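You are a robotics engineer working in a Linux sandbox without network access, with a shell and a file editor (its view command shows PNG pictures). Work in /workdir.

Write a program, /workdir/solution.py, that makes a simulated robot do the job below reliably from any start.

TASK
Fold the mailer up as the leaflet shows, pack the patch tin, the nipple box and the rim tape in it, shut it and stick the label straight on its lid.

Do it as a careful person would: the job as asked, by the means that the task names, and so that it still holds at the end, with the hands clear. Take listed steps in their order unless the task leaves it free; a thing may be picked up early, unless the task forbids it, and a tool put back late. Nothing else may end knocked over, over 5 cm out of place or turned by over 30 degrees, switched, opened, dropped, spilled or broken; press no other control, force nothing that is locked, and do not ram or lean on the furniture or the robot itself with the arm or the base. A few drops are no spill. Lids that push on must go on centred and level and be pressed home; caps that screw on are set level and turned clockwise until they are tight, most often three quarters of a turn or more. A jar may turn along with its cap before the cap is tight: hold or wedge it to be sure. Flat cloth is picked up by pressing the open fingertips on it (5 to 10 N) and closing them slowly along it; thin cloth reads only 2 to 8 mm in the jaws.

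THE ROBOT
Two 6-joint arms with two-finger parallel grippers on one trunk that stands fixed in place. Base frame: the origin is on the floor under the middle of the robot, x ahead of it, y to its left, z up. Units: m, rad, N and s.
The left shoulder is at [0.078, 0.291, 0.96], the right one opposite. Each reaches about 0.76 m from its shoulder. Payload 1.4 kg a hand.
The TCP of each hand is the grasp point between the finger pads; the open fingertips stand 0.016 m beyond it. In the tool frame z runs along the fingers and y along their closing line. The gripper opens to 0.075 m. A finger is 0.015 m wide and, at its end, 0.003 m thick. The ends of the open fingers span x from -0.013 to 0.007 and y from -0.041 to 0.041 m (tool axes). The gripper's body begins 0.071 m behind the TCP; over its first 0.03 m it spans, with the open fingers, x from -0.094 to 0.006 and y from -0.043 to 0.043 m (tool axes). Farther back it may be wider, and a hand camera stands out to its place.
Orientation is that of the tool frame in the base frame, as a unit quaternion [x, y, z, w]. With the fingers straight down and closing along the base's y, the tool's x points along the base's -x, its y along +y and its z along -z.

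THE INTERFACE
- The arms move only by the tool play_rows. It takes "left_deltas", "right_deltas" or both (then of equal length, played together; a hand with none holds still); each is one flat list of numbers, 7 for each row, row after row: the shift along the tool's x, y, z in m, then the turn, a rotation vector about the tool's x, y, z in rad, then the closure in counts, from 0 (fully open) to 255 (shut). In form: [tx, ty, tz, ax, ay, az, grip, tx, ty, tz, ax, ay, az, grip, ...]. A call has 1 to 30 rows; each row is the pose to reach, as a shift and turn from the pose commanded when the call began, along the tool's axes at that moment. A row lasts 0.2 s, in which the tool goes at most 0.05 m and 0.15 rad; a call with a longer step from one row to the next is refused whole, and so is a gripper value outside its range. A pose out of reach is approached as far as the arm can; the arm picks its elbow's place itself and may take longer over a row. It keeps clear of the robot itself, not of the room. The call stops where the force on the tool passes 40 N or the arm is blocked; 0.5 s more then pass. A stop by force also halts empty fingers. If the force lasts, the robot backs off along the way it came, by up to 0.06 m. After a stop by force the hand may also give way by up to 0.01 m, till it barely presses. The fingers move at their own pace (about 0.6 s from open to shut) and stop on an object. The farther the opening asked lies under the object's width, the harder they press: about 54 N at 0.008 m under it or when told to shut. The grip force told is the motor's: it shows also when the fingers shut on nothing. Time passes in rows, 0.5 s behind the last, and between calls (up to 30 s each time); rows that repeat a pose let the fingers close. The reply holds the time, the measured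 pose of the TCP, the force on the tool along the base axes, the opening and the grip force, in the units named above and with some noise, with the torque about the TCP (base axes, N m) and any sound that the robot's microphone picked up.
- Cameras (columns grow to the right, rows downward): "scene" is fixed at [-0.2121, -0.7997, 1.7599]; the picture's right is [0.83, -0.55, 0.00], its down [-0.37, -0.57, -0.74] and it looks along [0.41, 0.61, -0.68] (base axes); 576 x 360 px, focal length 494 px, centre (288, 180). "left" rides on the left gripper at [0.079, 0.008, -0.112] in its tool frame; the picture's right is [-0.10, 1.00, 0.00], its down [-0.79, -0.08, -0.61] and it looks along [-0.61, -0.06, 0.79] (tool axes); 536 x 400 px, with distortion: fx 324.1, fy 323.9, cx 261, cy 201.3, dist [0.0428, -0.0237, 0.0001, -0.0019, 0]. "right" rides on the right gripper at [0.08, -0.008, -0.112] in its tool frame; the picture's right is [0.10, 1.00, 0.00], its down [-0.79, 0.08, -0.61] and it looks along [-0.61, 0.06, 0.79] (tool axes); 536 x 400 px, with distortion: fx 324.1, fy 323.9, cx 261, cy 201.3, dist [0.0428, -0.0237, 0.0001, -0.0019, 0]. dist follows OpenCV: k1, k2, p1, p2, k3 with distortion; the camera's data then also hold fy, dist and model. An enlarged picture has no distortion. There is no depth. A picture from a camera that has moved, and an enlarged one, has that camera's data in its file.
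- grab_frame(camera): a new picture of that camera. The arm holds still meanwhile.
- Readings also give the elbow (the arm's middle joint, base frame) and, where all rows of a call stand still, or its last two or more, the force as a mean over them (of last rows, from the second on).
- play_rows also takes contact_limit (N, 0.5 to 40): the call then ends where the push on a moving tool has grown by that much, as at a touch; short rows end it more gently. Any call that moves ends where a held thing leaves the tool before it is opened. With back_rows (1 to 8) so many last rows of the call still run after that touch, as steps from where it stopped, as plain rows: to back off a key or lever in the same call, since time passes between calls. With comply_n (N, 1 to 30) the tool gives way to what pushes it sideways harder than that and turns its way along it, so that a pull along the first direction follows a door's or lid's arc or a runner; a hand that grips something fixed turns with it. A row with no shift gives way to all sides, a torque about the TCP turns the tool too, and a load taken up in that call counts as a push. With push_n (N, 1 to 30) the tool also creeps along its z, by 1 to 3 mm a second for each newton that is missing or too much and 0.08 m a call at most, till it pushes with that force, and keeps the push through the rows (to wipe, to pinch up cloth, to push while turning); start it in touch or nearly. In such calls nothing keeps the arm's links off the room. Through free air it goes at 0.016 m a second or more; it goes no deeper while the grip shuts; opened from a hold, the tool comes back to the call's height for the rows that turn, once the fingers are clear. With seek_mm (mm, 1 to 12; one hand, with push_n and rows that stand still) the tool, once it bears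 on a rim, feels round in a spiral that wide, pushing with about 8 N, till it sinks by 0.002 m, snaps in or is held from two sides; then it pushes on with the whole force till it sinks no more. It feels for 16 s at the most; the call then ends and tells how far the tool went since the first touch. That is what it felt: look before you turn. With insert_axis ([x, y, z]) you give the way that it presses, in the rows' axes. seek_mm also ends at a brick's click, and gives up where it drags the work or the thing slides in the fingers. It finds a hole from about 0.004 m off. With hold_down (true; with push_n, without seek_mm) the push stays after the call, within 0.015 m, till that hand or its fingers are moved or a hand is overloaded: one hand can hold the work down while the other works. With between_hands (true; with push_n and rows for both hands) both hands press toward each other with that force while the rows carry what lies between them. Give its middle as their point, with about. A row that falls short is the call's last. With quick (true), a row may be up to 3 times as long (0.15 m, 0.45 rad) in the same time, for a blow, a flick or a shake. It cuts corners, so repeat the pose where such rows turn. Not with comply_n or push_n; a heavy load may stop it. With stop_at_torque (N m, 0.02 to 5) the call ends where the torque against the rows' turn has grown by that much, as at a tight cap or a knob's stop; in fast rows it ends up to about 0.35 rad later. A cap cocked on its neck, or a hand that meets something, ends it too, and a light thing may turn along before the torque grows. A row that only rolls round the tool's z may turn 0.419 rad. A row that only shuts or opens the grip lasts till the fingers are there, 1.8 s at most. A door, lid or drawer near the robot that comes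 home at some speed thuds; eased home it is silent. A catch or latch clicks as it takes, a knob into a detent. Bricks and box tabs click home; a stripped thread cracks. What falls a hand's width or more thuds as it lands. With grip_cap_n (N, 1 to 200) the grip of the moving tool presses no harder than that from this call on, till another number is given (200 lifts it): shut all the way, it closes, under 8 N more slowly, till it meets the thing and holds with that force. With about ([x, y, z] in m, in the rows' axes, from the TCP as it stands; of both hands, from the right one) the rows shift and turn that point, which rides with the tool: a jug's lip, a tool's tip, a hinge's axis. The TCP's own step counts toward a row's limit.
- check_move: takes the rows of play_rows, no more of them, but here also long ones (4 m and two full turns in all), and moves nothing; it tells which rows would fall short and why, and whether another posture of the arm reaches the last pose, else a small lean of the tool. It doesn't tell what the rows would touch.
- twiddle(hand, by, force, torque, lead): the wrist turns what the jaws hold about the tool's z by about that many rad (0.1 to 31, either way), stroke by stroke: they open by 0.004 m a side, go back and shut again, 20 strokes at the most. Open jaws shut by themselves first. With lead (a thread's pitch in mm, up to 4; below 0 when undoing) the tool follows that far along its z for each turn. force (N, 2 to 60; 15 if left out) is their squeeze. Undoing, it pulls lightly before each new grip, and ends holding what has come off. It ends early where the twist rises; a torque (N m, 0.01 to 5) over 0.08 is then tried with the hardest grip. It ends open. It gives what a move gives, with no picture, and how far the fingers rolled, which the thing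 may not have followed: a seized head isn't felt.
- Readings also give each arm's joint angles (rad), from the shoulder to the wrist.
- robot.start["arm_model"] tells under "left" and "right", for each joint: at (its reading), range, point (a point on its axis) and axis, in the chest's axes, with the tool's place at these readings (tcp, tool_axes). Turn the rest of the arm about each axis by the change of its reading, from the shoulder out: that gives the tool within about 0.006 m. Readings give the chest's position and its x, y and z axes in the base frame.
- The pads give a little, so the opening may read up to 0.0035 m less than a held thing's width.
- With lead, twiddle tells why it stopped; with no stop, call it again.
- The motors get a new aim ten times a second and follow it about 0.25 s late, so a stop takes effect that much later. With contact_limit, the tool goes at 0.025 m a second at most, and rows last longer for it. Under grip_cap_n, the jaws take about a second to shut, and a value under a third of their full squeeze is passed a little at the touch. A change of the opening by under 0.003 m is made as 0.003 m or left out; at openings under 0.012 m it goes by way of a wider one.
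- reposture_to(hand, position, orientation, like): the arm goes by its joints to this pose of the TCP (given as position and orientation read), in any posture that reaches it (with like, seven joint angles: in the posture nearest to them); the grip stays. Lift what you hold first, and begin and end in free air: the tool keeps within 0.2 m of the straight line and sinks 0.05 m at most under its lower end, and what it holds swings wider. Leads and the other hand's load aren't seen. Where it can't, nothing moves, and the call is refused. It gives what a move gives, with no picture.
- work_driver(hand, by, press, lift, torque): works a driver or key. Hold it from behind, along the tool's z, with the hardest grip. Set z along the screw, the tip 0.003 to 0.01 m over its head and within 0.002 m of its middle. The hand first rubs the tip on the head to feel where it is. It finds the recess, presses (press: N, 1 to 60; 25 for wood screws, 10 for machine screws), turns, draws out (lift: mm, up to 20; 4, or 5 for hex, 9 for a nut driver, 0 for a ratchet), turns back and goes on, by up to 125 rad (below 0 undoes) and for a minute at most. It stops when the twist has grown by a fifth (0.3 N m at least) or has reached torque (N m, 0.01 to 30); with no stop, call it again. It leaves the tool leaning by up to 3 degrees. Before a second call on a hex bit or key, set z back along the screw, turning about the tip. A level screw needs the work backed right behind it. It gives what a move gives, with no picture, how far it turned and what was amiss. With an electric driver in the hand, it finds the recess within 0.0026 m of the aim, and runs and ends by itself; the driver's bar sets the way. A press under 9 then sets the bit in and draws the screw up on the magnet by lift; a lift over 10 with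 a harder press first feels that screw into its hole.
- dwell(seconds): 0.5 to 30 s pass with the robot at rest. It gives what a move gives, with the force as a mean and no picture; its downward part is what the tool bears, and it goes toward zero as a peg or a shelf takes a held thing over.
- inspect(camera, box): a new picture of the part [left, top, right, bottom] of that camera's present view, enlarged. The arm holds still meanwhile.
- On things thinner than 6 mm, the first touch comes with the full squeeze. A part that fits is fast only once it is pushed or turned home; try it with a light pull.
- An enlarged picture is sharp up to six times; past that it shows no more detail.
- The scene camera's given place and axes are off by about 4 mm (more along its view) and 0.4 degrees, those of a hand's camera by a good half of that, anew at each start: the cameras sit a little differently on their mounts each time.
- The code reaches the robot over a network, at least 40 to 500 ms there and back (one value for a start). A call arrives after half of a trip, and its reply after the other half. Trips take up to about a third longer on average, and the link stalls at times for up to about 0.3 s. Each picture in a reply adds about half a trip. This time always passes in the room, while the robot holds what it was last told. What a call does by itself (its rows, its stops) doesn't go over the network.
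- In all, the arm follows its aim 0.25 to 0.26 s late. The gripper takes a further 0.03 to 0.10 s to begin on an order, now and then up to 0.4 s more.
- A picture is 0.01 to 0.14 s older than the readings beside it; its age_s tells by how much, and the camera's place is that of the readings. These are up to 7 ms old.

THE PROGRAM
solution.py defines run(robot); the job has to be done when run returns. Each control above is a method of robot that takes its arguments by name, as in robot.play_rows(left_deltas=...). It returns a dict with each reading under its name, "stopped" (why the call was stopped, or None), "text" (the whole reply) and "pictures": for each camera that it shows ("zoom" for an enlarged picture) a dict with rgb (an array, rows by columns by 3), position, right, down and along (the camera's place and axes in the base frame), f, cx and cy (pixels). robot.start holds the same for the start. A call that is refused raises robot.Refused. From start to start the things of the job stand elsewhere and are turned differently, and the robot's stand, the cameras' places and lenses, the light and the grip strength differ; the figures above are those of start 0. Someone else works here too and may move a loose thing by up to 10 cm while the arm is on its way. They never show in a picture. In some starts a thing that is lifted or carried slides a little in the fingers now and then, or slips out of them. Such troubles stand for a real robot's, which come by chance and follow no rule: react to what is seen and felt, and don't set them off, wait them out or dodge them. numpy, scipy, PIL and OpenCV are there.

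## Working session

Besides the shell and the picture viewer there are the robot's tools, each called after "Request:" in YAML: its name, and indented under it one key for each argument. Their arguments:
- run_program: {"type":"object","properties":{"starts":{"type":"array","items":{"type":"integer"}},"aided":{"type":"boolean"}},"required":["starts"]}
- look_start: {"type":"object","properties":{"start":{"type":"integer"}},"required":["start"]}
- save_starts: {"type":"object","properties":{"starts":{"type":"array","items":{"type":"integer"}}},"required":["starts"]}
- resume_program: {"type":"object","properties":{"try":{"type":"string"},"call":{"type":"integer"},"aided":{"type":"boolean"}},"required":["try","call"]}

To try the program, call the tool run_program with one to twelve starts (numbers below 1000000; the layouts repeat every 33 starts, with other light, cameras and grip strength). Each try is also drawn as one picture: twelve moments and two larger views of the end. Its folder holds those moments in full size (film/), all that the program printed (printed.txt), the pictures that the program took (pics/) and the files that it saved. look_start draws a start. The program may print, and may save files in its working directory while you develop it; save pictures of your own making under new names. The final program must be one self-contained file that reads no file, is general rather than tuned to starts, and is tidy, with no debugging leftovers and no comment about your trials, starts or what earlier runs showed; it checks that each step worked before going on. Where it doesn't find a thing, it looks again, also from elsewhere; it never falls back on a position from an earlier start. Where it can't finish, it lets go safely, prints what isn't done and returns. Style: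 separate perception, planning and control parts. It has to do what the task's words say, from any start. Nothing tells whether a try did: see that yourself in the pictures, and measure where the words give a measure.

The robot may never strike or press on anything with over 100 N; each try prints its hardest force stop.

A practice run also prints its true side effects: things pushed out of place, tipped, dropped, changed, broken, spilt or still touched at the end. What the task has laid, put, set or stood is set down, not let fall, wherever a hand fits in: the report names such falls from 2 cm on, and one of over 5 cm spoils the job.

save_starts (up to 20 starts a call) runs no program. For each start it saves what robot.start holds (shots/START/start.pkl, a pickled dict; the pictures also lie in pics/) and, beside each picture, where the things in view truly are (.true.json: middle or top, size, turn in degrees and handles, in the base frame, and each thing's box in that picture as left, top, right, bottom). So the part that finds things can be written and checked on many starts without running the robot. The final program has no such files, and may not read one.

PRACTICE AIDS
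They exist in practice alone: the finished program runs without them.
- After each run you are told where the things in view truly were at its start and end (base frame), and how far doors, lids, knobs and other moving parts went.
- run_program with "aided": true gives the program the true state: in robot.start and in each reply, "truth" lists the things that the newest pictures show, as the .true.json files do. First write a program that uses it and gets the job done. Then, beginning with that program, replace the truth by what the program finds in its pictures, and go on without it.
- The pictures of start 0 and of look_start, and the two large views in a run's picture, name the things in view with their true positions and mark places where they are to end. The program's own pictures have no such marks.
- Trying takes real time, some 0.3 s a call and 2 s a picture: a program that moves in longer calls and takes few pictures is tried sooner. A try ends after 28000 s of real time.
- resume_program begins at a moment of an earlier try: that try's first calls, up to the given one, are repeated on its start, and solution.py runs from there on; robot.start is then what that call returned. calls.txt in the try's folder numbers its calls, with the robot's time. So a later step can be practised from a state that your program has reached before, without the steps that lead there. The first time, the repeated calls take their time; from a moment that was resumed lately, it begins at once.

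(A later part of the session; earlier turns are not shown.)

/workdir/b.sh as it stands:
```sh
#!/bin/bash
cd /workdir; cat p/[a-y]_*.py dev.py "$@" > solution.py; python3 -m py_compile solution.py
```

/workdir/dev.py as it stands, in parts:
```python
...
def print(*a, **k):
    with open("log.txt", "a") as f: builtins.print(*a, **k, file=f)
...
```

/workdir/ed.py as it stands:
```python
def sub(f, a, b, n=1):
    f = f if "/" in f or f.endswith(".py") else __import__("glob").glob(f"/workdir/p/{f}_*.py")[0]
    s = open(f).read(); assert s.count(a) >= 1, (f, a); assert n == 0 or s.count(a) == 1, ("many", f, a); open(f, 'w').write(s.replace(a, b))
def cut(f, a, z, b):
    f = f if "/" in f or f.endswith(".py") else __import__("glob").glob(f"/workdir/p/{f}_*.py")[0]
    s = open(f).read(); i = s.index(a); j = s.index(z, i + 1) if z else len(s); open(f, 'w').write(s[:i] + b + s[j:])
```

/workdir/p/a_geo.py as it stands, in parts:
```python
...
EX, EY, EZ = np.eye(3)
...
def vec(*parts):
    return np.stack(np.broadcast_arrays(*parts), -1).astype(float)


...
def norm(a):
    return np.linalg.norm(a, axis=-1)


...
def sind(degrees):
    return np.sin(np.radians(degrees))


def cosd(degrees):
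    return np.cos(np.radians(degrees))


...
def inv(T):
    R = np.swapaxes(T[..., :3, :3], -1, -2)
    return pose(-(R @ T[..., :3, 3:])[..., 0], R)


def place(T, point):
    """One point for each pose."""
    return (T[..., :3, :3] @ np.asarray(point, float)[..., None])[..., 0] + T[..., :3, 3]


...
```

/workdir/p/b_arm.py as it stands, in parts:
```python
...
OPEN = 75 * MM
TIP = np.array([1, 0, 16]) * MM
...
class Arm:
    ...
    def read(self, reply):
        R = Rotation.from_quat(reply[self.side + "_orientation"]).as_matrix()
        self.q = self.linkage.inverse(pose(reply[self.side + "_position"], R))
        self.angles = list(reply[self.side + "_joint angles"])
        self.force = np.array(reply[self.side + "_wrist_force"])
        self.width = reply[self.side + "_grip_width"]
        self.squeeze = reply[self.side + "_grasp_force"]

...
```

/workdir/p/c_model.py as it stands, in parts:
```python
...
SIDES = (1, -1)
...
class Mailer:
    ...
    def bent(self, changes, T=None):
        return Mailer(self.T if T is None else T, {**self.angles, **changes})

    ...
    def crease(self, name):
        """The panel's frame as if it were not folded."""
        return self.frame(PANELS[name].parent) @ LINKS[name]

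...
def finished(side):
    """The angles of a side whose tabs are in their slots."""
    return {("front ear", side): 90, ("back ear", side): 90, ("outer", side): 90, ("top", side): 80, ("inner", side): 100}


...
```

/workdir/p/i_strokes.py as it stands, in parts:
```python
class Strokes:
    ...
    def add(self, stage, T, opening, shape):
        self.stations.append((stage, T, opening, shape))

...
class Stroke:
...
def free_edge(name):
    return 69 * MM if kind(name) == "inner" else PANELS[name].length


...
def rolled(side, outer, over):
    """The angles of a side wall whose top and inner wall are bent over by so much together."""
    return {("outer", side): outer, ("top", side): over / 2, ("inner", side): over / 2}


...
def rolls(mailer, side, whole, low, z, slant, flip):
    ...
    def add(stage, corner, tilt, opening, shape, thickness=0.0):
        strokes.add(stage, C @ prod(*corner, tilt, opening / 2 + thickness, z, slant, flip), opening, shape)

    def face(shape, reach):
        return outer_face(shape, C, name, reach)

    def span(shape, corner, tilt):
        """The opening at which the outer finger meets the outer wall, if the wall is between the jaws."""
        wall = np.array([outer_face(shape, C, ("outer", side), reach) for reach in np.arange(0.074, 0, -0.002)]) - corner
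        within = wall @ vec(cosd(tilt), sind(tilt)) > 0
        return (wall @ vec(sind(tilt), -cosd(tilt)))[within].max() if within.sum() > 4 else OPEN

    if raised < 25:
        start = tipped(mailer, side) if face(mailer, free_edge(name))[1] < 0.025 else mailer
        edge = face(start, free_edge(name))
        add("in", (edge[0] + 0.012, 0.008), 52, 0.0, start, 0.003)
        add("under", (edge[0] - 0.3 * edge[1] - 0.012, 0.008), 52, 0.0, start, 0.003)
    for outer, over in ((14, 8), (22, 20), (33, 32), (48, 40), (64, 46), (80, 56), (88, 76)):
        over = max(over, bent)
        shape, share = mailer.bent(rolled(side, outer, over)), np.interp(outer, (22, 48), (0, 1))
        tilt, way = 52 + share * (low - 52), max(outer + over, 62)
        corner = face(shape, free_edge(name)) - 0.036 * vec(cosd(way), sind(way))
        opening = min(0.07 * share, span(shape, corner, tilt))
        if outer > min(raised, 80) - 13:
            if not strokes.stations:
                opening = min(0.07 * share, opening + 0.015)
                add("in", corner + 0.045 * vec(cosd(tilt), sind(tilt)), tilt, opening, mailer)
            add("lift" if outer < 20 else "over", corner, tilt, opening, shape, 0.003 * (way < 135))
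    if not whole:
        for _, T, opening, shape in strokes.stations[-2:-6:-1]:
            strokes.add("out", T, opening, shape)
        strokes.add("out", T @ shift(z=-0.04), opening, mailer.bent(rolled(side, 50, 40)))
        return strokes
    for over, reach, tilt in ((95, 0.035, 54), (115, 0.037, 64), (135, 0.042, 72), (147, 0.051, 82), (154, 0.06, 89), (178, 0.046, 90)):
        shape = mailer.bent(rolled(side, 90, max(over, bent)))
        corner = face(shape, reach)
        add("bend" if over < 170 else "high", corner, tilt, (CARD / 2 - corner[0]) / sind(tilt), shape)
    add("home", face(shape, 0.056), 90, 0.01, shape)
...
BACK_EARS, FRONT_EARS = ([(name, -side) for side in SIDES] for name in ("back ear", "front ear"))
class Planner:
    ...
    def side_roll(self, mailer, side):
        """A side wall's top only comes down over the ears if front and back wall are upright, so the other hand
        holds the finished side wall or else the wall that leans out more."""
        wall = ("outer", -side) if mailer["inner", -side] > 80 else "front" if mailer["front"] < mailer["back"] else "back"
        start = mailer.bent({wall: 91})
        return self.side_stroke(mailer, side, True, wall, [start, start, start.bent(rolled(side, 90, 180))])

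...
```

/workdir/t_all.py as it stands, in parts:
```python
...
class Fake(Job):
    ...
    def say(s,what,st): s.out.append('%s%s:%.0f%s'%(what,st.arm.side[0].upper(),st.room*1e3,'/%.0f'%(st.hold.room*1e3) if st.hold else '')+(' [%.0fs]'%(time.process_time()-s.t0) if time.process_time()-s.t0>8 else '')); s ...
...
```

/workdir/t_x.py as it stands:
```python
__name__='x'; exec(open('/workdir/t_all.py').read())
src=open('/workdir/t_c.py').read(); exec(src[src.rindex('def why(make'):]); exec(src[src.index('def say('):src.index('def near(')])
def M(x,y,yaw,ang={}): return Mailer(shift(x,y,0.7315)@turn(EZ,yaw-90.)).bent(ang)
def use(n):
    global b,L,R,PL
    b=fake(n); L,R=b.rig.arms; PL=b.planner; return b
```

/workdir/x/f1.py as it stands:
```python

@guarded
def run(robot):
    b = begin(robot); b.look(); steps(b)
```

```bash
cd /workdir && PYTHONPATH=/workdir python3 - <<'E'
from ed import *
cut('i','''    for outer, over in ((14, 8), (22, 20)''','''    if not whole:''','''    for outer, over in ((14, 8), (22, 20), (33, 32), (42, 58), (52, 76), (66, 80), (80, 80), (88, 80)):
        over = max(over, bent)
        shape, share = mailer.bent(rolled(side, outer, over)), np.interp(outer, (22, 48), (0, 1))
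        tilt, way = 52 + share * (low - 52), max(outer + over, 62)
        corner = face(shape, free_edge(name)) - np.interp(outer, (33, 52, 66, 88), (0.036, 0.042, 0.042, 0.036)) * vec(cosd(way), sind(way))
        opening = min(OPEN * share, span(shape, corner, tilt))
        if outer > min(raised, 80) - 15:
            if not strokes.stations:
                opening = min(OPEN * share, opening + 0.015)
                add("in", corner + 0.045 * vec(cosd(tilt), sind(tilt)), tilt, opening, mailer)
            add("lift" if outer < 20 else "over", corner, tilt, opening, shape, 0.003 * (way < 135))
''')
sub('i','''strokes.stations[-2:-6:-1]''','''strokes.stations[-2:-7:-1]''')
sub('i','''        start = mailer.bent({wall: 91})
''','''        start = mailer.bent({wall: 91} | ({("back ear", -side): 94} if wall == "back" else {}))
''')
E
python3 - <<'E'
exec(open('t_x.py').read()); use(8)
ang={'front':90,'back':77,**dict.fromkeys(BACK_EARS+FRONT_EARS,84)}
m=M(0.375,0.03,0,ang)
for side in SIDES: s=say(PL.side_lift,m,side)
m=m.bent(rolled(1,44,24)|rolled(-1,44,24)); say(PL.side_roll,m,1); m=m.bent(finished(1)|{'back':90}); s=say(PL.side_roll,m,-1)
C=inv(m.crease(('outer',-1)))
for st,T,o in zip(s.stages,s.poses,s.openings):
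    tips=sorted([place(C@T,TIP+k*o/2*EY)[:2]*1e3 for k in SIDES],key=lambda p:p[0]); print(st,tips[0].round(),tips[1].round(),'r %.0f %.0f a %.0f'%(norm(tips[0]),norm(tips[1]),np.degrees(np.arctan2(tips[1][1],tips[1][0]))))
E
```

```text
   right iR [0.027, 2, 0.769] room 16 | left front [0.062, 2, 0.824] room 16 3.7s
   left iL [-0.03, -4, -0.395] room 16 | right front [-0.062, -3, -0.194] room 16 3.5s
   right iR [0.012, 27, 0.052] room 10 | left beL [0.756, 32, -0.458] room 9 2.8s
   left iL [-0.011, -26, -0.841] room 11 | right oR [0.015, 45, 0.294] room 5 2.8s
in [112. 110.] [136.  89.] r 157 163 a 33
over [85. 74.] [109.  53.] r 113 121 a 26
over [57. 85.] [98. 45.] r 102 108 a 25
over [33. 86.] [85. 32.] r 92 91 a 21
over [ 8. 91.] [60. 37.] r 92 71 a 32
over [-17.  91.] [13. 60.] r 93 61 a 78
over [-32.  88.] [ 4. 51.] r 94 51 a 85
bend [-39.  78.] [ 3. 48.] r 87 48 a 87
bend [-39.  65.] [ 3. 44.] r 75 45 a 87
bend [-36.  49.] [ 2. 37.] r 61 37 a 87
bend [-35.  35.] [ 2. 30.] r 50 30 a 87
bend [-34.  24.] [ 2. 23.] r 42 23 a 86
high [-10.  30.] [ 1. 30.] r 31 30 a 87
home [-10.  20.] [-0. 20.] r 22 20 a 90
clear [-20.  90.] [10. 90.] r 93 91 a 84
top [-7. 90.] [-7. 90.] r 91 91 a 94
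top [-7. 76.] [-7. 76.] r 77 77 a 95
out [ -7. 122.] [ -7. 122.] r 123 123 a 93
```

```bash
cd /workdir && ./b.sh x/f1.py
```

```text
(no output)
```

Request:
run_program:
  starts: [35,48,55,23,24,25,26,27,28,29,30,31]
  aided: true

```text
start 35: the program ran to its end; ended at 1811 s after 1111 calls; force stops 0; side effects: none; picture: runs/095_start35/film.png
truly, at the start (base frame, m): mailer middle [0.41, -0.025, 0.731], turned -89.0 degrees; patch tin middle [0.672, -0.395, 0.742], turned -129.0 degrees; mailer inside top [0.414, -0.025, 0.733], turned -89.0 degrees; nipple box middle [0.619, -0.347, 0.742], turned -138.0 degrees; rim tape middle [0.567, -0.293, 0.742], turned -133.0 degrees; label middle [0.496, 0.321, 0.805], turned -100.0 degrees; mailer left front ear middle [0.316, 0.084, 0.731], turned to 0.0 degrees (shut 90.0, open 0.0); mailer left outer wall middle [0.407, 0.1, 0.731], turned to -0.0 degrees (shut 90.0, open 0.0); mailer front wall middle [0.317, -0.027, 0.731], turned to -0.0 degrees (shut 90.0, open 0.0); mailer left wall top middle [0.406, 0.14, 0.731], turned to 0.0 degrees (shut 90.0, open 0.0); mailer left inner wall middle [0.406, 0.179, 0.731], turned to 0.0 degrees (shut 90.0, open 0.0); mailer left back ear middle [0.499, 0.087, 0.731], turned to 0.0 degrees (shut 90.0, open 0.0); mailer back wall middle [0.503, -0.023, 0.731], turned to -0.0 degrees (shut 90.0, open 0.0); mailer right front ear middle [0.321, -0.137, 0.731], turned to -0.0 degrees (shut 90.0, open 0.0); mailer right outer wall middle [0.413, -0.15, 0.731], turned to -0.0 degrees (shut 90.0, open 0.0); mailer left lid wing middle [0.592, 0.083, 0.731], turned to 0.0 degrees (shut 90.0, open 0.0)
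truly, at the end (base frame, m): label middle [0.492, 0.186, 0.73], turned -155.0 degrees; mailer right wall top middle [0.384, -0.232, 0.805], turned to 83.0 degrees (shut 90.0, open 0.0); mailer right lid wing middle [0.386, -0.224, 0.775], turned to 89.2 degrees (shut 90.0, open 0.0); mailer right outer wall middle [0.384, -0.235, 0.768], turned to 89.7 degrees (shut 90.0, open 0.0); mailer right inner wall middle [0.384, -0.228, 0.769], turned to 96.4 degrees (shut 90.0, open 0.0); mailer lid middle [0.385, -0.147, 0.802], turned to 91.3 degrees (shut 90.0, open 0.0); mailer left wall top middle [0.385, -0.062, 0.805], turned to 88.1 degrees (shut 90.0, open 0.0); mailer front wall middle [0.328, -0.146, 0.768], turned to 89.4 degrees (shut 90.0, open 0.0); mailer tuck flap middle [0.331, -0.146, 0.767], turned to 88.3 degrees (shut 90.0, open 0.0); mailer left outer wall middle [0.385, -0.058, 0.768], turned to 89.6 degrees (shut 90.0, open 0.0); mailer left lid wing middle [0.387, -0.07, 0.775], turned to 89.6 degrees (shut 90.0, open 0.0); mailer left inner wall middle [0.385, -0.065, 0.769], turned to 91.3 degrees (shut 90.0, open 0.0); mailer back wall middle [0.441, -0.147, 0.768], turned to 91.0 degrees (shut 90.0, open 0.0); spares tray middle [0.619, -0.344, 0.736], turned -133.0 degrees; label feeder middle [0.532, 0.315, 0.767], turned -100.0 degrees
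truly, parts that move: mailer left front ear turns from 90 (shut) to 0 (open) degrees: 0 at the start, -28 to 144.7 on the way, 89.5 at the end; mailer left outer wall turns from 90 (shut) to 0 (open) degrees: -0 at the start, -0 to 93.1 on the way, 89.6 at the end; mailer front wall turns from 90 (shut) to 0 (open) degrees: -0 at the start, -0 to 148.6 on the way, 89.4 at the end; mailer left wall top turns from 90 (shut) to 0 (open) degrees: 0 at the start, 0 to 99.4 on the way, 88.1 at the end; mailer left inner wall turns from 90 (shut) to 0 (open) degrees: 0 at the start, 0 to 108.7 on the way, 91.3 at the end; mailer left back ear turns from 90 (shut) to 0 (open) degrees: 0 at the start, -9.2 to 144 on the way, 89.5 at the end; mailer back wall turns from 90 (shut) to 0 (open) degrees: -0 at the start, -0 to 145.6 on the way, 91 at the end; mailer right front ear turns from 90 (shut) to 0 (open) degrees: -0 at the start, -13.2 to 143.2 on the way, 89.5 at the end
raise_front raise_back turn_ears_in raise_sides roll_sides pack crease_lid shut FAILED Trouble('the label does not get onto the lid (the label is not in sight)')
real 3178 s, cpu 261 s

start 48: the program ran to its end; ended at 1817 s after 935 calls; force stops 0; side effects: none; picture: runs/095_start48/film.png
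truly, at the start (base frame, m): mailer middle [0.409, -0.049, 0.731], turned -115.0 degrees; patch tin middle [0.408, -0.476, 0.742], turned -153.0 degrees; mailer inside top [0.413, -0.051, 0.733], turned -115.0 degrees; nipple box middle [0.379, -0.41, 0.742], turned -162.0 degrees; rim tape middle [0.354, -0.34, 0.742], turned -157.0 degrees; label middle [0.332, 0.328, 0.805], turned -93.0 degrees; blue nipple driver middle [0.412, 0.49, 0.796], turned -90.0 degrees; label feeder middle [0.369, 0.326, 0.767], turned -93.0 degrees; rim plug middle [0.303, 0.476, 0.752], turned -90.0 degrees; rim plug middle [0.267, 0.476, 0.752], turned -90.0 degrees; rim plug middle [0.303, 0.512, 0.752], turned -90.0 degrees; rim plug middle [0.267, 0.512, 0.752], turned -90.0 degrees; rim plug middle [0.303, 0.548, 0.752], turned -90.0 degrees; driver holder middle [0.41, 0.49, 0.753], turned -90.0 degrees; rim plug middle [0.267, 0.548, 0.752], turned -90.0 degrees; plug rack middle [0.285, 0.53, 0.741], turned -90.0 degrees
truly, at the end (base frame, m): mailer middle [0.417, -0.165, 0.731], turned -110.0 degrees; label middle [0.409, -0.178, 0.804], turned -111.0 degrees; spares tray middle [0.38, -0.407, 0.736], turned -157.0 degrees; mailer right wall top middle [0.388, -0.245, 0.804], turned to 91.2 degrees (shut 90.0, open 0.0); mailer right front ear middle [0.358, -0.234, 0.767], turned to 89.5 degrees (shut 90.0, open 0.0); mailer right outer wall middle [0.387, -0.248, 0.768], turned to 89.6 degrees (shut 90.0, open 0.0); mailer right inner wall middle [0.389, -0.241, 0.768], turned to 88.2 degrees (shut 90.0, open 0.0); mailer right lid wing middle [0.392, -0.238, 0.775], turned to 89.2 degrees (shut 90.0, open 0.0); mailer left wall top middle [0.447, -0.085,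 0.804], turned to 92.9 degrees (shut 90.0, open 0.0); mailer lid middle [0.418, -0.165, 0.802], turned to 91.4 degrees (shut 90.0, open 0.0); mailer left front ear middle [0.417, -0.074, 0.767], turned to 89.5 degrees (shut 90.0, open 0.0); mailer front wall middle [0.364, -0.145, 0.768], turned to 89.3 degrees (shut 90.0, open 0.0); mailer tuck flap middle [0.367, -0.146, 0.767], turned to 88.3 degrees (shut 90.0, open 0.0); mailer left outer wall middle [0.448, -0.082, 0.768], turned to 89.6 degrees (shut 90.0, open 0.0); label feeder middle [0.369, 0.326, 0.767], turned -93.0 degrees; mailer left lid wing middle [0.446, -0.093, 0.775], turned to 89.2 degrees (shut 90.0, open 0.0)
truly, parts that move: mailer front wall turns from 90 (shut) to 0 (open) degrees: 0 at the start, 0 to 154.2 on the way, 89.3 at the end; mailer left front ear turns from 90 (shut) to 0 (open) degrees: -0 at the start, -50.8 to 145.8 on the way, 89.5 at the end; mailer left outer wall turns from 90 (shut) to 0 (open) degrees: -0 at the start, -1.7 to 93.4 on the way, 89.6 at the end; mailer left wall top turns from 90 (shut) to 0 (open) degrees: 0 at the start, -1.6 to 99.3 on the way, 92.9 at the end; mailer right front ear turns from 90 (shut) to 0 (open) degrees: -0 at the start, -50.8 to 144.3 on the way, 89.5 at the end; mailer back wall turns from 90 (shut) to 0 (open) degrees: -0 at the start, -0.2 to 145.7 on the way, 91 at the end; mailer left back ear turns from 90 (shut) to 0 (open) degrees: 0 at the start, -21.2 to 144.6 on the way, 89.5 at the end; mailer right outer wall turns from 90 (shut) to 0 (open) degrees: -0 at the start, -0 to 93.2 on the way, 89.6 at the end
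raise_front raise_back turn_ears_in raise_sides roll_sides pack crease_lid shut stick_label DONE
real 3029 s, cpu 178 s

start 55: the program ran to its end; ended at 2574 s after 1367 calls; force stops 0; side effects: none; picture: runs/095_start55/film.png
truly, at the start (base frame, m): mailer middle [0.444, -0.044, 0.731], turned -70.0 degrees; patch tin middle [0.609, -0.508, 0.742], turned -132.0 degrees; mailer inside top [0.447, -0.042, 0.733], turned -70.0 degrees; nipple box middle [0.557, -0.458, 0.742], turned -141.0 degrees; rim tape middle [0.508, -0.402, 0.742], turned -136.0 degrees; label middle [0.405, 0.267, 0.805], turned -53.0 degrees; mailer left front ear middle [0.32, 0.028, 0.731], turned to -0.0 degrees (shut 90.0, open 0.0); mailer left outer wall middle [0.401, 0.074, 0.731], turned to -0.0 degrees (shut 90.0, open 0.0); mailer left wall top middle [0.387, 0.111, 0.731], turned to 0.0 degrees (shut 90.0, open 0.0); mailer front wall middle [0.357, -0.076, 0.731], turned to 0.0 degrees (shut 90.0, open 0.0); mailer left inner wall middle [0.374, 0.148, 0.731], turned to 0.0 degrees (shut 90.0, open 0.0); mailer left back ear middle [0.492, 0.091, 0.731], turned to 0.0 degrees (shut 90.0, open 0.0); mailer right front ear middle [0.395, -0.179, 0.731], turned to -0.0 degrees (shut 90.0, open 0.0); mailer back wall middle [0.531, -0.012, 0.731], turned to -0.0 degrees (shut 90.0, open 0.0); label feeder middle [0.434, 0.289, 0.767], turned -53.0 degrees; mailer right outer wall middle [0.487, -0.161, 0.731], turned to -0.0 degrees (shut 90.0, open 0.0)
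truly, at the end (base frame, m): label middle [0.388, -0.166, 0.804], turned -91.0 degrees; mailer right wall top middle [0.389, -0.234, 0.804], turned to 92.1 degrees (shut 90.0, open 0.0); mailer right lid wing middle [0.391, -0.226, 0.775], turned to 89.2 degrees (shut 90.0, open 0.0); mailer right outer wall middle [0.389, -0.237, 0.768], turned to 89.6 degrees (shut 90.0, open 0.0); mailer right inner wall middle [0.389, -0.23, 0.768], turned to 87.4 degrees (shut 90.0, open 0.0); mailer lid middle [0.39, -0.149, 0.802], turned to 91.4 degrees (shut 90.0, open 0.0); mailer front wall middle [0.333, -0.148, 0.768], turned to 89.3 degrees (shut 90.0, open 0.0); mailer tuck flap middle [0.336, -0.148, 0.767], turned to 88.3 degrees (shut 90.0, open 0.0); mailer left wall top middle [0.391, -0.063, 0.804], turned to 90.6 degrees (shut 90.0, open 0.0); mailer back wall middle [0.446, -0.149, 0.768], turned to 91.0 degrees (shut 90.0, open 0.0); mailer left outer wall middle [0.392, -0.06, 0.768], turned to 89.6 degrees (shut 90.0, open 0.0); mailer left lid wing middle [0.393, -0.072, 0.775], turned to 90.9 degrees (shut 90.0, open 0.0); mailer left inner wall middle [0.391, -0.067, 0.768], turned to 88.8 degrees (shut 90.0, open 0.0); label feeder middle [0.434, 0.289, 0.767], turned -53.0 degrees; spares tray middle [0.558, -0.456, 0.736], turned -136.0 degrees; blue nipple driver middle [0.462, 0.44, 0.796], turned -90.0 degrees
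truly, parts that move: mailer left front ear turns from 90 (shut) to 0 (open) degrees: -0 at the start, -63.6 to 143.8 on the way, 89.5 at the end; mailer left outer wall turns from 90 (shut) to 0 (open) degrees: -0 at the start, -1.2 to 93 on the way, 89.6 at the end; mailer left wall top turns from 90 (shut) to 0 (open) degrees: 0 at the start, -1.4 to 99.1 on the way, 90.6 at the end; mailer front wall turns from 90 (shut) to 0 (open) degrees: 0 at the start, 0 to 156.6 on the way, 89.3 at the end; mailer left inner wall turns from 90 (shut) to 0 (open) degrees: 0 at the start, -1.4 to 108 on the way, 88.8 at the end; mailer left back ear turns from 90 (shut) to 0 (open) degrees: 0 at the start, -22 to 140.4 on the way, 89.5 at the end; mailer right front ear turns from 90 (shut) to 0 (open) degrees: -0 at the start, -63.6 to 143 on the way, 89.5 at the end; mailer back wall turns from 90 (shut) to 0 (open) degrees: -0 at the start, -0.2 to 145.7 on the way, 91 at the end
raise_front raise_back turn_ears_in raise_sides roll_sides pack crease_lid shut stick_label DONE
real 3983 s, cpu 402 s

start 23: the program ran to its end; ended at 2025 s after 1228 calls; force stops 1, the hardest at 51 N; side effects: none; picture: runs/095_start23/film.png
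truly, at the start (base frame, m): mailer middle [0.489, -0.052, 0.731], turned -136.0 degrees; patch tin middle [0.436, -0.384, 0.742], turned 79.0 degrees; mailer inside top [0.491, -0.055, 0.733], turned -136.0 degrees; nipple box middle [0.506, -0.402, 0.742], turned 70.0 degrees; rim tape middle [0.576, -0.425, 0.742], turned 75.0 degrees; label middle [0.48, 0.232, 0.805], turned -82.0 degrees; blue nipple driver middle [0.512, 0.44, 0.796], turned -90.0 degrees; rim plug middle [0.367, 0.426, 0.752], turned -90.0 degrees; rim plug middle [0.403, 0.426, 0.752], turned -90.0 degrees; rim plug middle [0.367, 0.462, 0.752], turned -90.0 degrees; rim plug middle [0.403, 0.462, 0.752], turned -90.0 degrees; rim plug middle [0.367, 0.498, 0.752], turned -90.0 degrees; rim plug middle [0.403, 0.498, 0.752], turned -90.0 degrees; plug rack middle [0.385, 0.48, 0.741], turned -90.0 degrees; rim plug middle [0.367, 0.534, 0.752], turned -90.0 degrees; rim plug middle [0.403, 0.534, 0.752], turned -90.0 degrees
truly, at the end (base frame, m): mailer middle [0.521, -0.182, 0.731], turned -101.0 degrees; patch tin middle [0.53, -0.14, 0.741], turned -10.0 degrees; nipple box middle [0.488, -0.203, 0.741], turned 79.0 degrees; rim tape middle [0.539, -0.216, 0.741], turned 74.0 degrees; label middle [0.48, 0.232, 0.805], turned -82.0 degrees; label feeder middle [0.516, 0.237, 0.767], turned -82.0 degrees; mailer left lid wing middle [0.53, -0.105, 0.813], turned to 89.3 degrees (shut 90.0, open 0.0); mailer left wall top middle [0.537, -0.098, 0.804], turned to 91.5 degrees (shut 90.0, open 0.0); spares tray middle [0.507, -0.404, 0.736], turned 75.0 degrees; mailer left outer wall middle [0.537, -0.095, 0.768], turned to 89.6 degrees (shut 90.0, open 0.0); mailer right wall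 top middle [0.505, -0.266, 0.805], turned to 84.1 degrees (shut 90.0, open 0.0); mailer right lid wing middle [0.502, -0.257, 0.813], turned to 89.4 degrees (shut 90.0, open 0.0); mailer left inner wall middle [0.536, -0.102, 0.768], turned to 88.0 degrees (shut 90.0, open 0.0); mailer tuck flap middle [0.455, -0.17, 0.857], turned to 50.1 degrees (shut 90.0, open 0.0); mailer right outer wall middle [0.505, -0.269, 0.768], turned to 89.7 degrees (shut 90.0, open 0.0); mailer right inner wall middle [0.506, -0.262, 0.769], turned to 95.3 degrees (shut 90.0, open 0.0)
truly, parts that move: mailer front wall turns from 90 (shut) to 0 (open) degrees: 0 at the start, 0 to 154 on the way, 91 at the end; mailer right front ear turns from 90 (shut) to 0 (open) degrees: -0 at the start, -50 to 144.4 on the way, 89.5 at the end; mailer right outer wall turns from 90 (shut) to 0 (open) degrees: -0 at the start, -1.6 to 93.3 on the way, 89.7 at the end; mailer left front ear turns from 90 (shut) to 0 (open) degrees: -0 at the start, -50 to 144.8 on the way, 89.5 at the end; mailer right wall top turns from 90 (shut) to 0 (open) degrees: 0 at the start, -1.6 to 97.9 on the way, 84.1 at the end; mailer back wall turns from 90 (shut) to 0 (open) degrees: -0 at the start, -0.1 to 144.3 on the way, 90.6 at the end; mailer left outer wall turns from 90 (shut) to 0 (open) degrees: -0 at the start, -0.2 to 93.8 on the way, 89.6 at the end; mailer right inner wall turns from 90 (shut) to 0 (open) degrees: 0 at the start, -1.4 to 110.7 on the way, 95.3 at the end
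raise_front raise_back turn_ears_in raise_sides roll_sides pack crease_lid FAILED Trouble('the lid does not stay shut (stopped in row 1 (right hand): the force on the tool passed its limit at 51 N (the readings are from after the stop))')
real 3486 s, cpu 365 s

start 24: the program ran to its end; ended at 1446 s after 923 calls; force stops 1, the hardest at 50 N; side effects: none; picture: runs/095_start24/film.png
truly, at the start (base frame, m): mailer middle [0.406, 0.15, 0.731], turned -123.0 degrees; patch tin middle [0.34, -0.32, 0.742], turned 153.0 degrees; mailer inside top [0.409, 0.148, 0.733], turned -123.0 degrees; nipple box middle [0.375, -0.257, 0.742], turned 144.0 degrees; rim tape middle [0.416, -0.195, 0.742], turned 149.0 degrees; label middle [0.318, 0.492, 0.805], turned -83.0 degrees; mailer right inner wall middle [0.295, -0.021, 0.731], turned to 0.0 degrees (shut 90.0, open 0.0); mailer front wall middle [0.328, 0.2, 0.731], turned to 0.0 degrees (shut 90.0, open 0.0); mailer right wall top middle [0.316, 0.012, 0.731], turned to 0.0 degrees (shut 90.0, open 0.0); spares tray middle [0.377, -0.256, 0.736], turned 149.0 degrees; mailer right outer wall middle [0.338, 0.045, 0.731], turned to -0.0 degrees (shut 90.0, open 0.0); mailer right back ear middle [0.423, 0.008, 0.731], turned to 0.0 degrees (shut 90.0, open 0.0); mailer left front ear middle [0.389, 0.292, 0.731], turned to -0.0 degrees (shut 90.0, open 0.0); mailer right front ear middle [0.269, 0.107, 0.731], turned to -0.0 degrees (shut 90.0, open 0.0); mailer left outer wall middle [0.474, 0.255, 0.731], turned to -0.0 degrees (shut 90.0, open 0.0); mailer right lid wing middle [0.504, -0.037, 0.731], turned to 0.0 degrees (shut 90.0, open 0.0)
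truly, at the end (base frame, m): mailer middle [0.39, 0.033, 0.731], turned -75.0 degrees; patch tin middle [0.34, -0.32, 0.742], turned 153.0 degrees; mailer inside top [0.394, 0.034, 0.733], turned -75.0 degrees; nipple box middle [0.375, -0.257, 0.742], turned 144.0 degrees; label middle [0.318, 0.492, 0.805], turned -83.0 degrees; mailer left inner wall middle [0.349, 0.186, 0.819], turned to 1.0 degrees (shut 90.0, open 0.0); mailer left lid wing middle [0.428, 0.151, 0.858], turned to -0.1 degrees (shut 90.0, open 0.0); mailer right inner wall middle [0.419, -0.075, 0.817], turned to 70.3 degrees (shut 90.0, open 0.0); mailer left wall top middle [0.353, 0.173, 0.783], turned to 27.0 degrees (shut 90.0, open 0.0); mailer tuck flap middle [0.462, 0.052, 0.946], turned to -0.0 degrees (shut 90.0, open 0.0); mailer right wall top middle [0.425, -0.1, 0.79], turned to 19.9 degrees (shut 90.0, open 0.0); mailer right lid wing middle [0.482, -0.051, 0.858], turned to -1.4 degrees (shut 90.0, open 0.0); mailer right front ear middle [0.379, -0.061, 0.769], turned to 82.1 degrees (shut 90.0, open 0.0); mailer left outer wall middle [0.36, 0.145, 0.756], turned to 41.0 degrees (shut 90.0, open 0.0); mailer left front ear middle [0.334, 0.11, 0.769], turned to 79.9 degrees (shut 90.0, open 0.0); mailer left back ear middle [0.401, 0.128, 0.768], turned to 80.9 degrees (shut 90.0, open 0.0)
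truly, parts that move: mailer right inner wall turns from 90 (shut) to 0 (open) degrees: 0 at the start, -0.9 to 122.3 on the way, 70.3 at the end; mailer front wall turns from 90 (shut) to 0 (open) degrees: 0 at the start, 0 to 146.6 on the way, 84.9 at the end; mailer right wall top turns from 90 (shut) to 0 (open) degrees: 0 at the start, -2.7 to 98 on the way, 19.9 at the end; mailer right outer wall turns from 90 (shut) to 0 (open) degrees: -0 at the start, -1.9 to 93.7 on the way, 49.3 at the end; mailer right back ear turns from 90 (shut) to 0 (open) degrees: 0 at the start, -9.3 to 145.1 on the way, 82.7 at the end; mailer left front ear turns from 90 (shut) to 0 (open) degrees: -0 at the start, -23.6 to 141.8 on the way, 79.9 at the end; mailer right front ear turns from 90 (shut) to 0 (open) degrees: -0 at the start, -23.6 to 142 on the way, 82.1 at the end; mailer left outer wall turns from 90 (shut) to 0 (open) degrees: -0 at the start, -0 to 93.5 on the way, 41 at the end
raise_front raise_back turn_ears_in raise_sides FAILED Trouble('a side wall does not click home (stopped in row 2 (right hand): the force on the tool passed its limit at 50 N (the readings are from after the stop))')
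real 2672 s, cpu 258 s

start 25: the program ran to its end; ended at 956 s after 418 calls; force stops 0; side effects: none; picture: runs/095_start25/film.png
truly, at the start (base frame, m): mailer middle [0.357, 0.096, 0.731], turned -113.0 degrees; patch tin middle [0.375, -0.299, 0.742], turned 115.0 degrees; mailer inside top [0.361, 0.095, 0.733], turned -113.0 degrees; nipple box middle [0.442, -0.271, 0.742], turned 106.0 degrees; rim tape middle [0.512, -0.249, 0.742], turned 111.0 degrees; label middle [0.38, 0.431, 0.805], turned -58.0 degrees; mailer front wall middle [0.272, 0.132, 0.731], turned to 0.0 degrees (shut 90.0, open 0.0); mailer right front ear middle [0.23, 0.03, 0.731], turned to -0.0 degrees (shut 90.0, open 0.0); mailer right outer wall middle [0.309, -0.019, 0.731], turned to -0.0 degrees (shut 90.0, open 0.0); spares tray middle [0.444, -0.272, 0.736], turned 111.0 degrees; mailer right inner wall middle [0.278, -0.092, 0.731], turned to 0.0 degrees (shut 90.0, open 0.0); mailer back wall middle [0.443, 0.06, 0.731], turned to -0.0 degrees (shut 90.0, open 0.0); mailer left front ear middle [0.315, 0.233, 0.731], turned to -0.0 degrees (shut 90.0, open 0.0); mailer left outer wall middle [0.406, 0.212, 0.731], turned to -0.0 degrees (shut 90.0, open 0.0); mailer right wall top middle [0.294, -0.056, 0.731], turned to 0.0 degrees (shut 90.0, open 0.0); mailer right back ear middle [0.399, -0.041, 0.731], turned to 0.0 degrees (shut 90.0, open 0.0)
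truly, at the end (base frame, m): mailer middle [0.372, 0.051, 0.732], turned -81.0 degrees; patch tin middle [0.375, -0.299, 0.742], turned 115.0 degrees; mailer inside top [0.376, 0.052, 0.733], turned -81.0 degrees; nipple box middle [0.442, -0.271, 0.742], turned 106.0 degrees; rim tape middle [0.512, -0.249, 0.742], turned 111.0 degrees; label middle [0.38, 0.431, 0.805], turned -58.0 degrees; mailer right lid wing middle [0.472, -0.039, 0.856], turned to 0.7 degrees (shut 90.0, open 0.0); mailer right front ear middle [0.352, -0.039, 0.768], turned to 88.4 degrees (shut 90.0, open 0.0); mailer left inner wall middle [0.341, 0.253, 0.732], turned to 0.1 degrees (shut 90.0, open 0.0); mailer right back ear middle [0.425, -0.031, 0.771], turned to 81.2 degrees (shut 90.0, open 0.0); mailer tuck flap middle [0.476, 0.067, 0.941], turned to 0.0 degrees (shut 90.0, open 0.0); mailer right wall top middle [0.397, -0.112, 0.732], turned to 0.1 degrees (shut 90.0, open 0.0); mailer right inner wall middle [0.403, -0.151, 0.732], turned to -0.0 degrees (shut 90.0, open 0.0); mailer right outer wall middle [0.391, -0.073, 0.732], turned to 0.0 degrees (shut 90.0, open 0.0); mailer left wall top middle [0.347, 0.214, 0.732], turned to 0.6 degrees (shut 90.0, open 0.0); mailer lid middle [0.456, 0.064, 0.856], turned to -0.6 degrees (shut 90.0, open 0.0)
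truly, parts that move: mailer front wall turns from 90 (shut) to 0 (open) degrees: 0 at the start, 0 to 154.4 on the way, 85.9 at the end; mailer right front ear turns from 90 (shut) to 0 (open) degrees: -0 at the start, -28 to 148.7 on the way, 88.4 at the end; mailer right outer wall turns from 90 (shut) to 0 (open) degrees: -0 at the start, -0 to 0.6 on the way, 0 at the end; mailer right inner wall turns from 90 (shut) to 0 (open) degrees: 0 at the start, 0 to 0 on the way, -0 at the end; mailer back wall turns from 90 (shut) to 0 (open) degrees: -0 at the start, -0.5 to 144.9 on the way, 77.2 at the end; mailer left front ear turns from 90 (shut) to 0 (open) degrees: -0 at the start, -51.6 to 149.1 on the way, 84.7 at the end; mailer left outer wall turns from 90 (shut) to 0 (open) degrees: -0 at the start, -0.1 to 1.3 on the way, -0 at the end; mailer right wall top turns from 90 (shut) to 0 (open) degrees: 0 at the start, 0 to 0.1 on the way, 0.1 at the end
raise_front raise_back FAILED Trouble('an ear does not stay in')
real 1357 s, cpu 148 s

start 26: the program ran to its end; ended at 2044 s after 1131 calls; force stops 0; side effects: none; picture: runs/095_start26/film.png
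truly, at the start (base frame, m): mailer middle [0.371, 0.04, 0.731], turned -46.0 degrees; patch tin middle [0.384, -0.246, 0.742], turned 66.0 degrees; mailer inside top [0.374, 0.043, 0.733], turned -46.0 degrees; nipple box middle [0.449, -0.278, 0.742], turned 57.0 degrees; rim tape middle [0.512, -0.317, 0.742], turned 62.0 degrees; label middle [0.263, 0.422, 0.805], turned -91.0 degrees; spares tray middle [0.45, -0.281, 0.736], turned 62.0 degrees; mailer right front ear middle [0.382, -0.103, 0.731], turned to -0.0 degrees (shut 90.0, open 0.0); mailer left front ear middle [0.229, 0.055, 0.731], turned to -0.0 degrees (shut 90.0, open 0.0); mailer left outer wall middle [0.284, 0.13, 0.731], turned to -0.0 degrees (shut 90.0, open 0.0); mailer left wall top middle [0.256, 0.158, 0.731], turned to 0.0 degrees (shut 90.0, open 0.0); mailer front wall middle [0.305, -0.024, 0.731], turned to 0.0 degrees (shut 90.0, open 0.0); mailer left inner wall middle [0.229, 0.187, 0.731], turned to 0.0 degrees (shut 90.0, open 0.0); mailer right inner wall middle [0.513, -0.106, 0.731], turned to 0.0 degrees (shut 90.0, open 0.0); mailer right wall top middle [0.486, -0.078, 0.731], turned to 0.0 degrees (shut 90.0, open 0.0); mailer left back ear middle [0.36, 0.183, 0.731], turned to 0.0 degrees (shut 90.0, open 0.0)
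truly, at the end (base frame, m): label middle [0.391, -0.075, 0.804], turned -99.0 degrees; mailer right wall top middle [0.382, -0.148, 0.805], turned to 82.9 degrees (shut 90.0, open 0.0); mailer right lid wing middle [0.385, -0.14, 0.775], turned to 90.0 degrees (shut 90.0, open 0.0); mailer right outer wall middle [0.382, -0.151, 0.768], turned to 89.7 degrees (shut 90.0, open 0.0); mailer right inner wall middle [0.383, -0.144, 0.769], turned to 96.5 degrees (shut 90.0, open 0.0); mailer lid middle [0.392, -0.063, 0.802], turned to 91.4 degrees (shut 90.0, open 0.0); spares tray middle [0.465, -0.284, 0.736], turned 58.0 degrees; mailer left wall top middle [0.401, 0.022, 0.805], turned to 87.9 degrees (shut 90.0, open 0.0); mailer left front ear middle [0.369, 0.025, 0.767], turned to 89.5 degrees (shut 90.0, open 0.0); mailer front wall middle [0.335, -0.057, 0.768], turned to 89.3 degrees (shut 90.0, open 0.0); mailer tuck flap middle [0.338, -0.057, 0.767], turned to 88.2 degrees (shut 90.0, open 0.0); mailer back wall middle [0.447, -0.069, 0.768], turned to 91.0 degrees (shut 90.0, open 0.0); mailer left outer wall middle [0.401, 0.025, 0.768], turned to 89.6 degrees (shut 90.0, open 0.0); mailer left lid wing middle [0.402, 0.014, 0.775], turned to 89.2 degrees (shut 90.0, open 0.0); mailer left inner wall middle [0.4, 0.018, 0.769], turned to 91.5 degrees (shut 90.0, open 0.0); label feeder middle [0.3, 0.421, 0.767], turned -91.0 degrees
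truly, parts that move: mailer right front ear turns from 90 (shut) to 0 (open) degrees: -0 at the start, -58.3 to 138.9 on the way, 89.5 at the end; mailer left front ear turns from 90 (shut) to 0 (open) degrees: -0 at the start, -58.3 to 142.6 on the way, 89.5 at the end; mailer left outer wall turns from 90 (shut) to 0 (open) degrees: -0 at the start, -1.8 to 92.7 on the way, 89.6 at the end; mailer left wall top turns from 90 (shut) to 0 (open) degrees: 0 at the start, -1.3 to 99.4 on the way, 87.9 at the end; mailer front wall turns from 90 (shut) to 0 (open) degrees: 0 at the start, 0 to 156.4 on the way, 89.3 at the end; mailer left inner wall turns from 90 (shut) to 0 (open) degrees: 0 at the start, -1.1 to 106.8 on the way, 91.5 at the end; mailer right inner wall turns from 90 (shut) to 0 (open) degrees: 0 at the start, -3 to 102.2 on the way, 96.5 at the end; mailer right wall top turns from 90 (shut) to 0 (open) degrees: 0 at the start, -0.6 to 99.3 on the way, 82.9 at the end
raise_front raise_back turn_ears_in raise_sides roll_sides pack crease_lid shut stick_label DONE
real 3566 s, cpu 404 s

start 27: the program ran to its end; ended at 2162 s after 1033 calls; force stops 0; side effects: none; picture: runs/095_start27/film.png
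truly, at the start (base frame, m): mailer middle [0.362, 0.009, 0.731], turned -109.0 degrees; patch tin middle [0.547, -0.323, 0.742], turned -71.0 degrees; mailer inside top [0.365, 0.008, 0.733], turned -109.0 degrees; nipple box middle [0.478, -0.343, 0.742], turned -80.0 degrees; rim tape middle [0.405, -0.359, 0.742], turned -75.0 degrees; label middle [0.369, 0.35, 0.805], turned -108.0 degrees; blue nipple driver middle [0.412, 0.54, 0.796], turned -90.0 degrees; label feeder middle [0.404, 0.339, 0.767], turned -108.0 degrees; driver holder middle [0.41, 0.54, 0.753], turned -90.0 degrees; plug rack middle [0.285, 0.58, 0.741], turned -90.0 degrees; mailer right inner wall middle [0.296, -0.184, 0.731], turned to 0.0 degrees (shut 90.0, open 0.0); mailer right wall top middle [0.308, -0.147, 0.731], turned to 0.0 degrees (shut 90.0, open 0.0); mailer right outer wall middle [0.321, -0.109, 0.731], turned to -0.0 degrees (shut 90.0, open 0.0); mailer right back ear middle [0.413, -0.125, 0.731], turned to 0.0 degrees (shut 90.0, open 0.0); mailer right front ear middle [0.239, -0.066, 0.731], turned to -0.0 degrees (shut 90.0, open 0.0); spares tray middle [0.475, -0.342, 0.736], turned -75.0 degrees
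truly, at the end (base frame, m): mailer middle [0.406, -0.127, 0.731], turned -94.0 degrees; label middle [0.402, -0.137, 0.804], turned -93.0 degrees; mailer right wall top middle [0.401, -0.212, 0.804], turned to 92.9 degrees (shut 90.0, open 0.0); mailer right front ear middle [0.369, -0.21, 0.767], turned to 89.5 degrees (shut 90.0, open 0.0); mailer left wall top middle [0.411, -0.042, 0.804], turned to 90.8 degrees (shut 90.0, open 0.0); mailer right outer wall middle [0.401, -0.216, 0.768], turned to 89.6 degrees (shut 90.0, open 0.0); mailer right lid wing middle [0.403, -0.203, 0.775], turned to 91.5 degrees (shut 90.0, open 0.0); mailer right inner wall middle [0.401, -0.208, 0.768], turned to 86.5 degrees (shut 90.0, open 0.0); mailer left front ear middle [0.38, -0.04, 0.767], turned to 89.5 degrees (shut 90.0, open 0.0); mailer left outer wall middle [0.411, -0.039, 0.768], turned to 89.6 degrees (shut 90.0, open 0.0); mailer left lid wing middle [0.413, -0.05, 0.775], turned to 89.9 degrees (shut 90.0, open 0.0); mailer left inner wall middle [0.411, -0.046, 0.768], turned to 88.6 degrees (shut 90.0, open 0.0); label feeder middle [0.404, 0.339, 0.767], turned -108.0 degrees; mailer front wall middle [0.349, -0.124, 0.768], turned to 89.3 degrees (shut 90.0, open 0.0); mailer tuck flap middle [0.352, -0.124, 0.767], turned to 88.3 degrees (shut 90.0, open 0.0); mailer lid middle [0.406, -0.127, 0.802], turned to 91.4 degrees (shut 90.0, open 0.0)
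truly, parts that move: mailer right inner wall turns from 90 (shut) to 0 (open) degrees: 0 at the start, -11.4 to 109.8 on the way, 86.5 at the end; mailer right wall top turns from 90 (shut) to 0 (open) degrees: 0 at the start, 0 to 99.4 on the way, 92.9 at the end; mailer right outer wall turns from 90 (shut) to 0 (open) degrees: -0 at the start, -0 to 93.3 on the way, 89.6 at the end; mailer right back ear turns from 90 (shut) to 0 (open) degrees: 0 at the start, -21 to 142 on the way, 89.5 at the end; mailer right front ear turns from 90 (shut) to 0 (open) degrees: -0 at the start, -30.2 to 143.1 on the way, 89.5 at the end; mailer left inner wall turns from 90 (shut) to 0 (open) degrees: 0 at the start, -0.7 to 107.3 on the way, 88.6 at the end; mailer left wall top turns from 90 (shut) to 0 (open) degrees: 0 at the start, -0.9 to 99.6 on the way, 90.8 at the end; mailer left outer wall turns from 90 (shut) to 0 (open) degrees: -0 at the start, -2 to 95.5 on the way, 89.6 at the end
raise_front raise_back turn_ears_in raise_sides roll_sides pack crease_lid shut stick_label DONE
real 3585 s, cpu 389 s

start 28: the program ran to its end; ended at 1407 s after 886 calls; force stops 0; side effects: none; picture: runs/095_start28/film.png
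truly, at the start (base frame, m): mailer middle [0.341, 0.143, 0.731], turned -97.0 degrees; patch tin middle [0.415, -0.249, 0.742], turned -100.0 degrees; mailer inside top [0.344, 0.143, 0.733], turned -97.0 degrees; nipple box middle [0.344, -0.234, 0.742], turned -109.0 degrees; rim tape middle [0.273, -0.212, 0.742], turned -104.0 degrees; label middle [0.389, 0.501, 0.805], turned -103.0 degrees; mailer right inner wall middle [0.317, -0.059, 0.731], turned to 0.0 degrees (shut 90.0, open 0.0); mailer right wall top middle [0.321, -0.02, 0.731], turned to 0.0 degrees (shut 90.0, open 0.0); mailer right outer wall middle [0.326, 0.019, 0.731], turned to -0.0 degrees (shut 90.0, open 0.0); mailer right back ear middle [0.419, 0.023, 0.731], turned to 0.0 degrees (shut 90.0, open 0.0); mailer right front ear middle [0.237, 0.044, 0.731], turned to -0.0 degrees (shut 90.0, open 0.0); spares tray middle [0.343, -0.232, 0.736], turned -104.0 degrees; mailer front wall middle [0.248, 0.154, 0.731], turned to 0.0 degrees (shut 90.0, open 0.0); mailer right lid wing middle [0.511, 0.019, 0.731], turned to 0.0 degrees (shut 90.0, open 0.0); mailer left front ear middle [0.262, 0.263, 0.731], turned to -0.0 degrees (shut 90.0, open 0.0); mailer left outer wall middle [0.355, 0.267, 0.731], turned to -0.0 degrees (shut 90.0, open 0.0)
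truly, at the end (base frame, m): mailer middle [0.424, -0.042, 0.731], turned -83.0 degrees; patch tin middle [0.415, -0.249, 0.742], turned -100.0 degrees; mailer inside top [0.428, -0.042, 0.733], turned -83.0 degrees; nipple box middle [0.344, -0.234, 0.742], turned -109.0 degrees; rim tape middle [0.273, -0.212, 0.742], turned -104.0 degrees; label middle [0.389, 0.501, 0.805], turned -103.0 degrees; mailer left inner wall middle [0.404, 0.118, 0.818], turned to 4.5 degrees (shut 90.0, open 0.0); mailer right inner wall middle [0.436, -0.146, 0.81], turned to 73.1 degrees (shut 90.0, open 0.0); mailer right lid wing middle [0.505, -0.137, 0.858], turned to -1.5 degrees (shut 90.0, open 0.0); mailer right wall top middle [0.44, -0.178, 0.79], turned to 30.5 degrees (shut 90.0, open 0.0); mailer left wall top middle [0.406, 0.102, 0.782], turned to 20.1 degrees (shut 90.0, open 0.0); mailer right front ear middle [0.401, -0.133, 0.768], turned to 83.7 degrees (shut 90.0, open 0.0); mailer left front ear middle [0.38, 0.042, 0.768], turned to 81.8 degrees (shut 90.0, open 0.0); mailer tuck flap middle [0.5, -0.033, 0.946], turned to 0.2 degrees (shut 90.0, open 0.0); mailer left lid wing middle [0.479, 0.069, 0.858], turned to 0.1 degrees (shut 90.0, open 0.0); mailer right outer wall middle [0.437, -0.154, 0.759], turned to 49.3 degrees (shut 90.0, open 0.0)
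truly, parts that move: mailer right inner wall turns from 90 (shut) to 0 (open) degrees: 0 at the start, -0.1 to 121.7 on the way, 73.1 at the end; mailer right wall top turns from 90 (shut) to 0 (open) degrees: 0 at the start, -0.2 to 79.6 on the way, 30.5 at the end; mailer right outer wall turns from 90 (shut) to 0 (open) degrees: -0 at the start, -0.1 to 92.9 on the way, 49.3 at the end; mailer right back ear turns from 90 (shut) to 0 (open) degrees: 0 at the start, -9.3 to 142.4 on the way, 82.1 at the end; mailer right front ear turns from 90 (shut) to 0 (open) degrees: -0 at the start, -54 to 141.3 on the way, 83.7 at the end; mailer front wall turns from 90 (shut) to 0 (open) degrees: 0 at the start, 0 to 155.1 on the way, 86.7 at the end; mailer right lid wing turns from 90 (shut) to 0 (open) degrees: 0 at the start, -1.5 to 0.2 on the way, -1.5 at the end; mailer left front ear turns from 90 (shut) to 0 (open) degrees: -0 at the start, -54 to 141.7 on the way, 81.8 at the end
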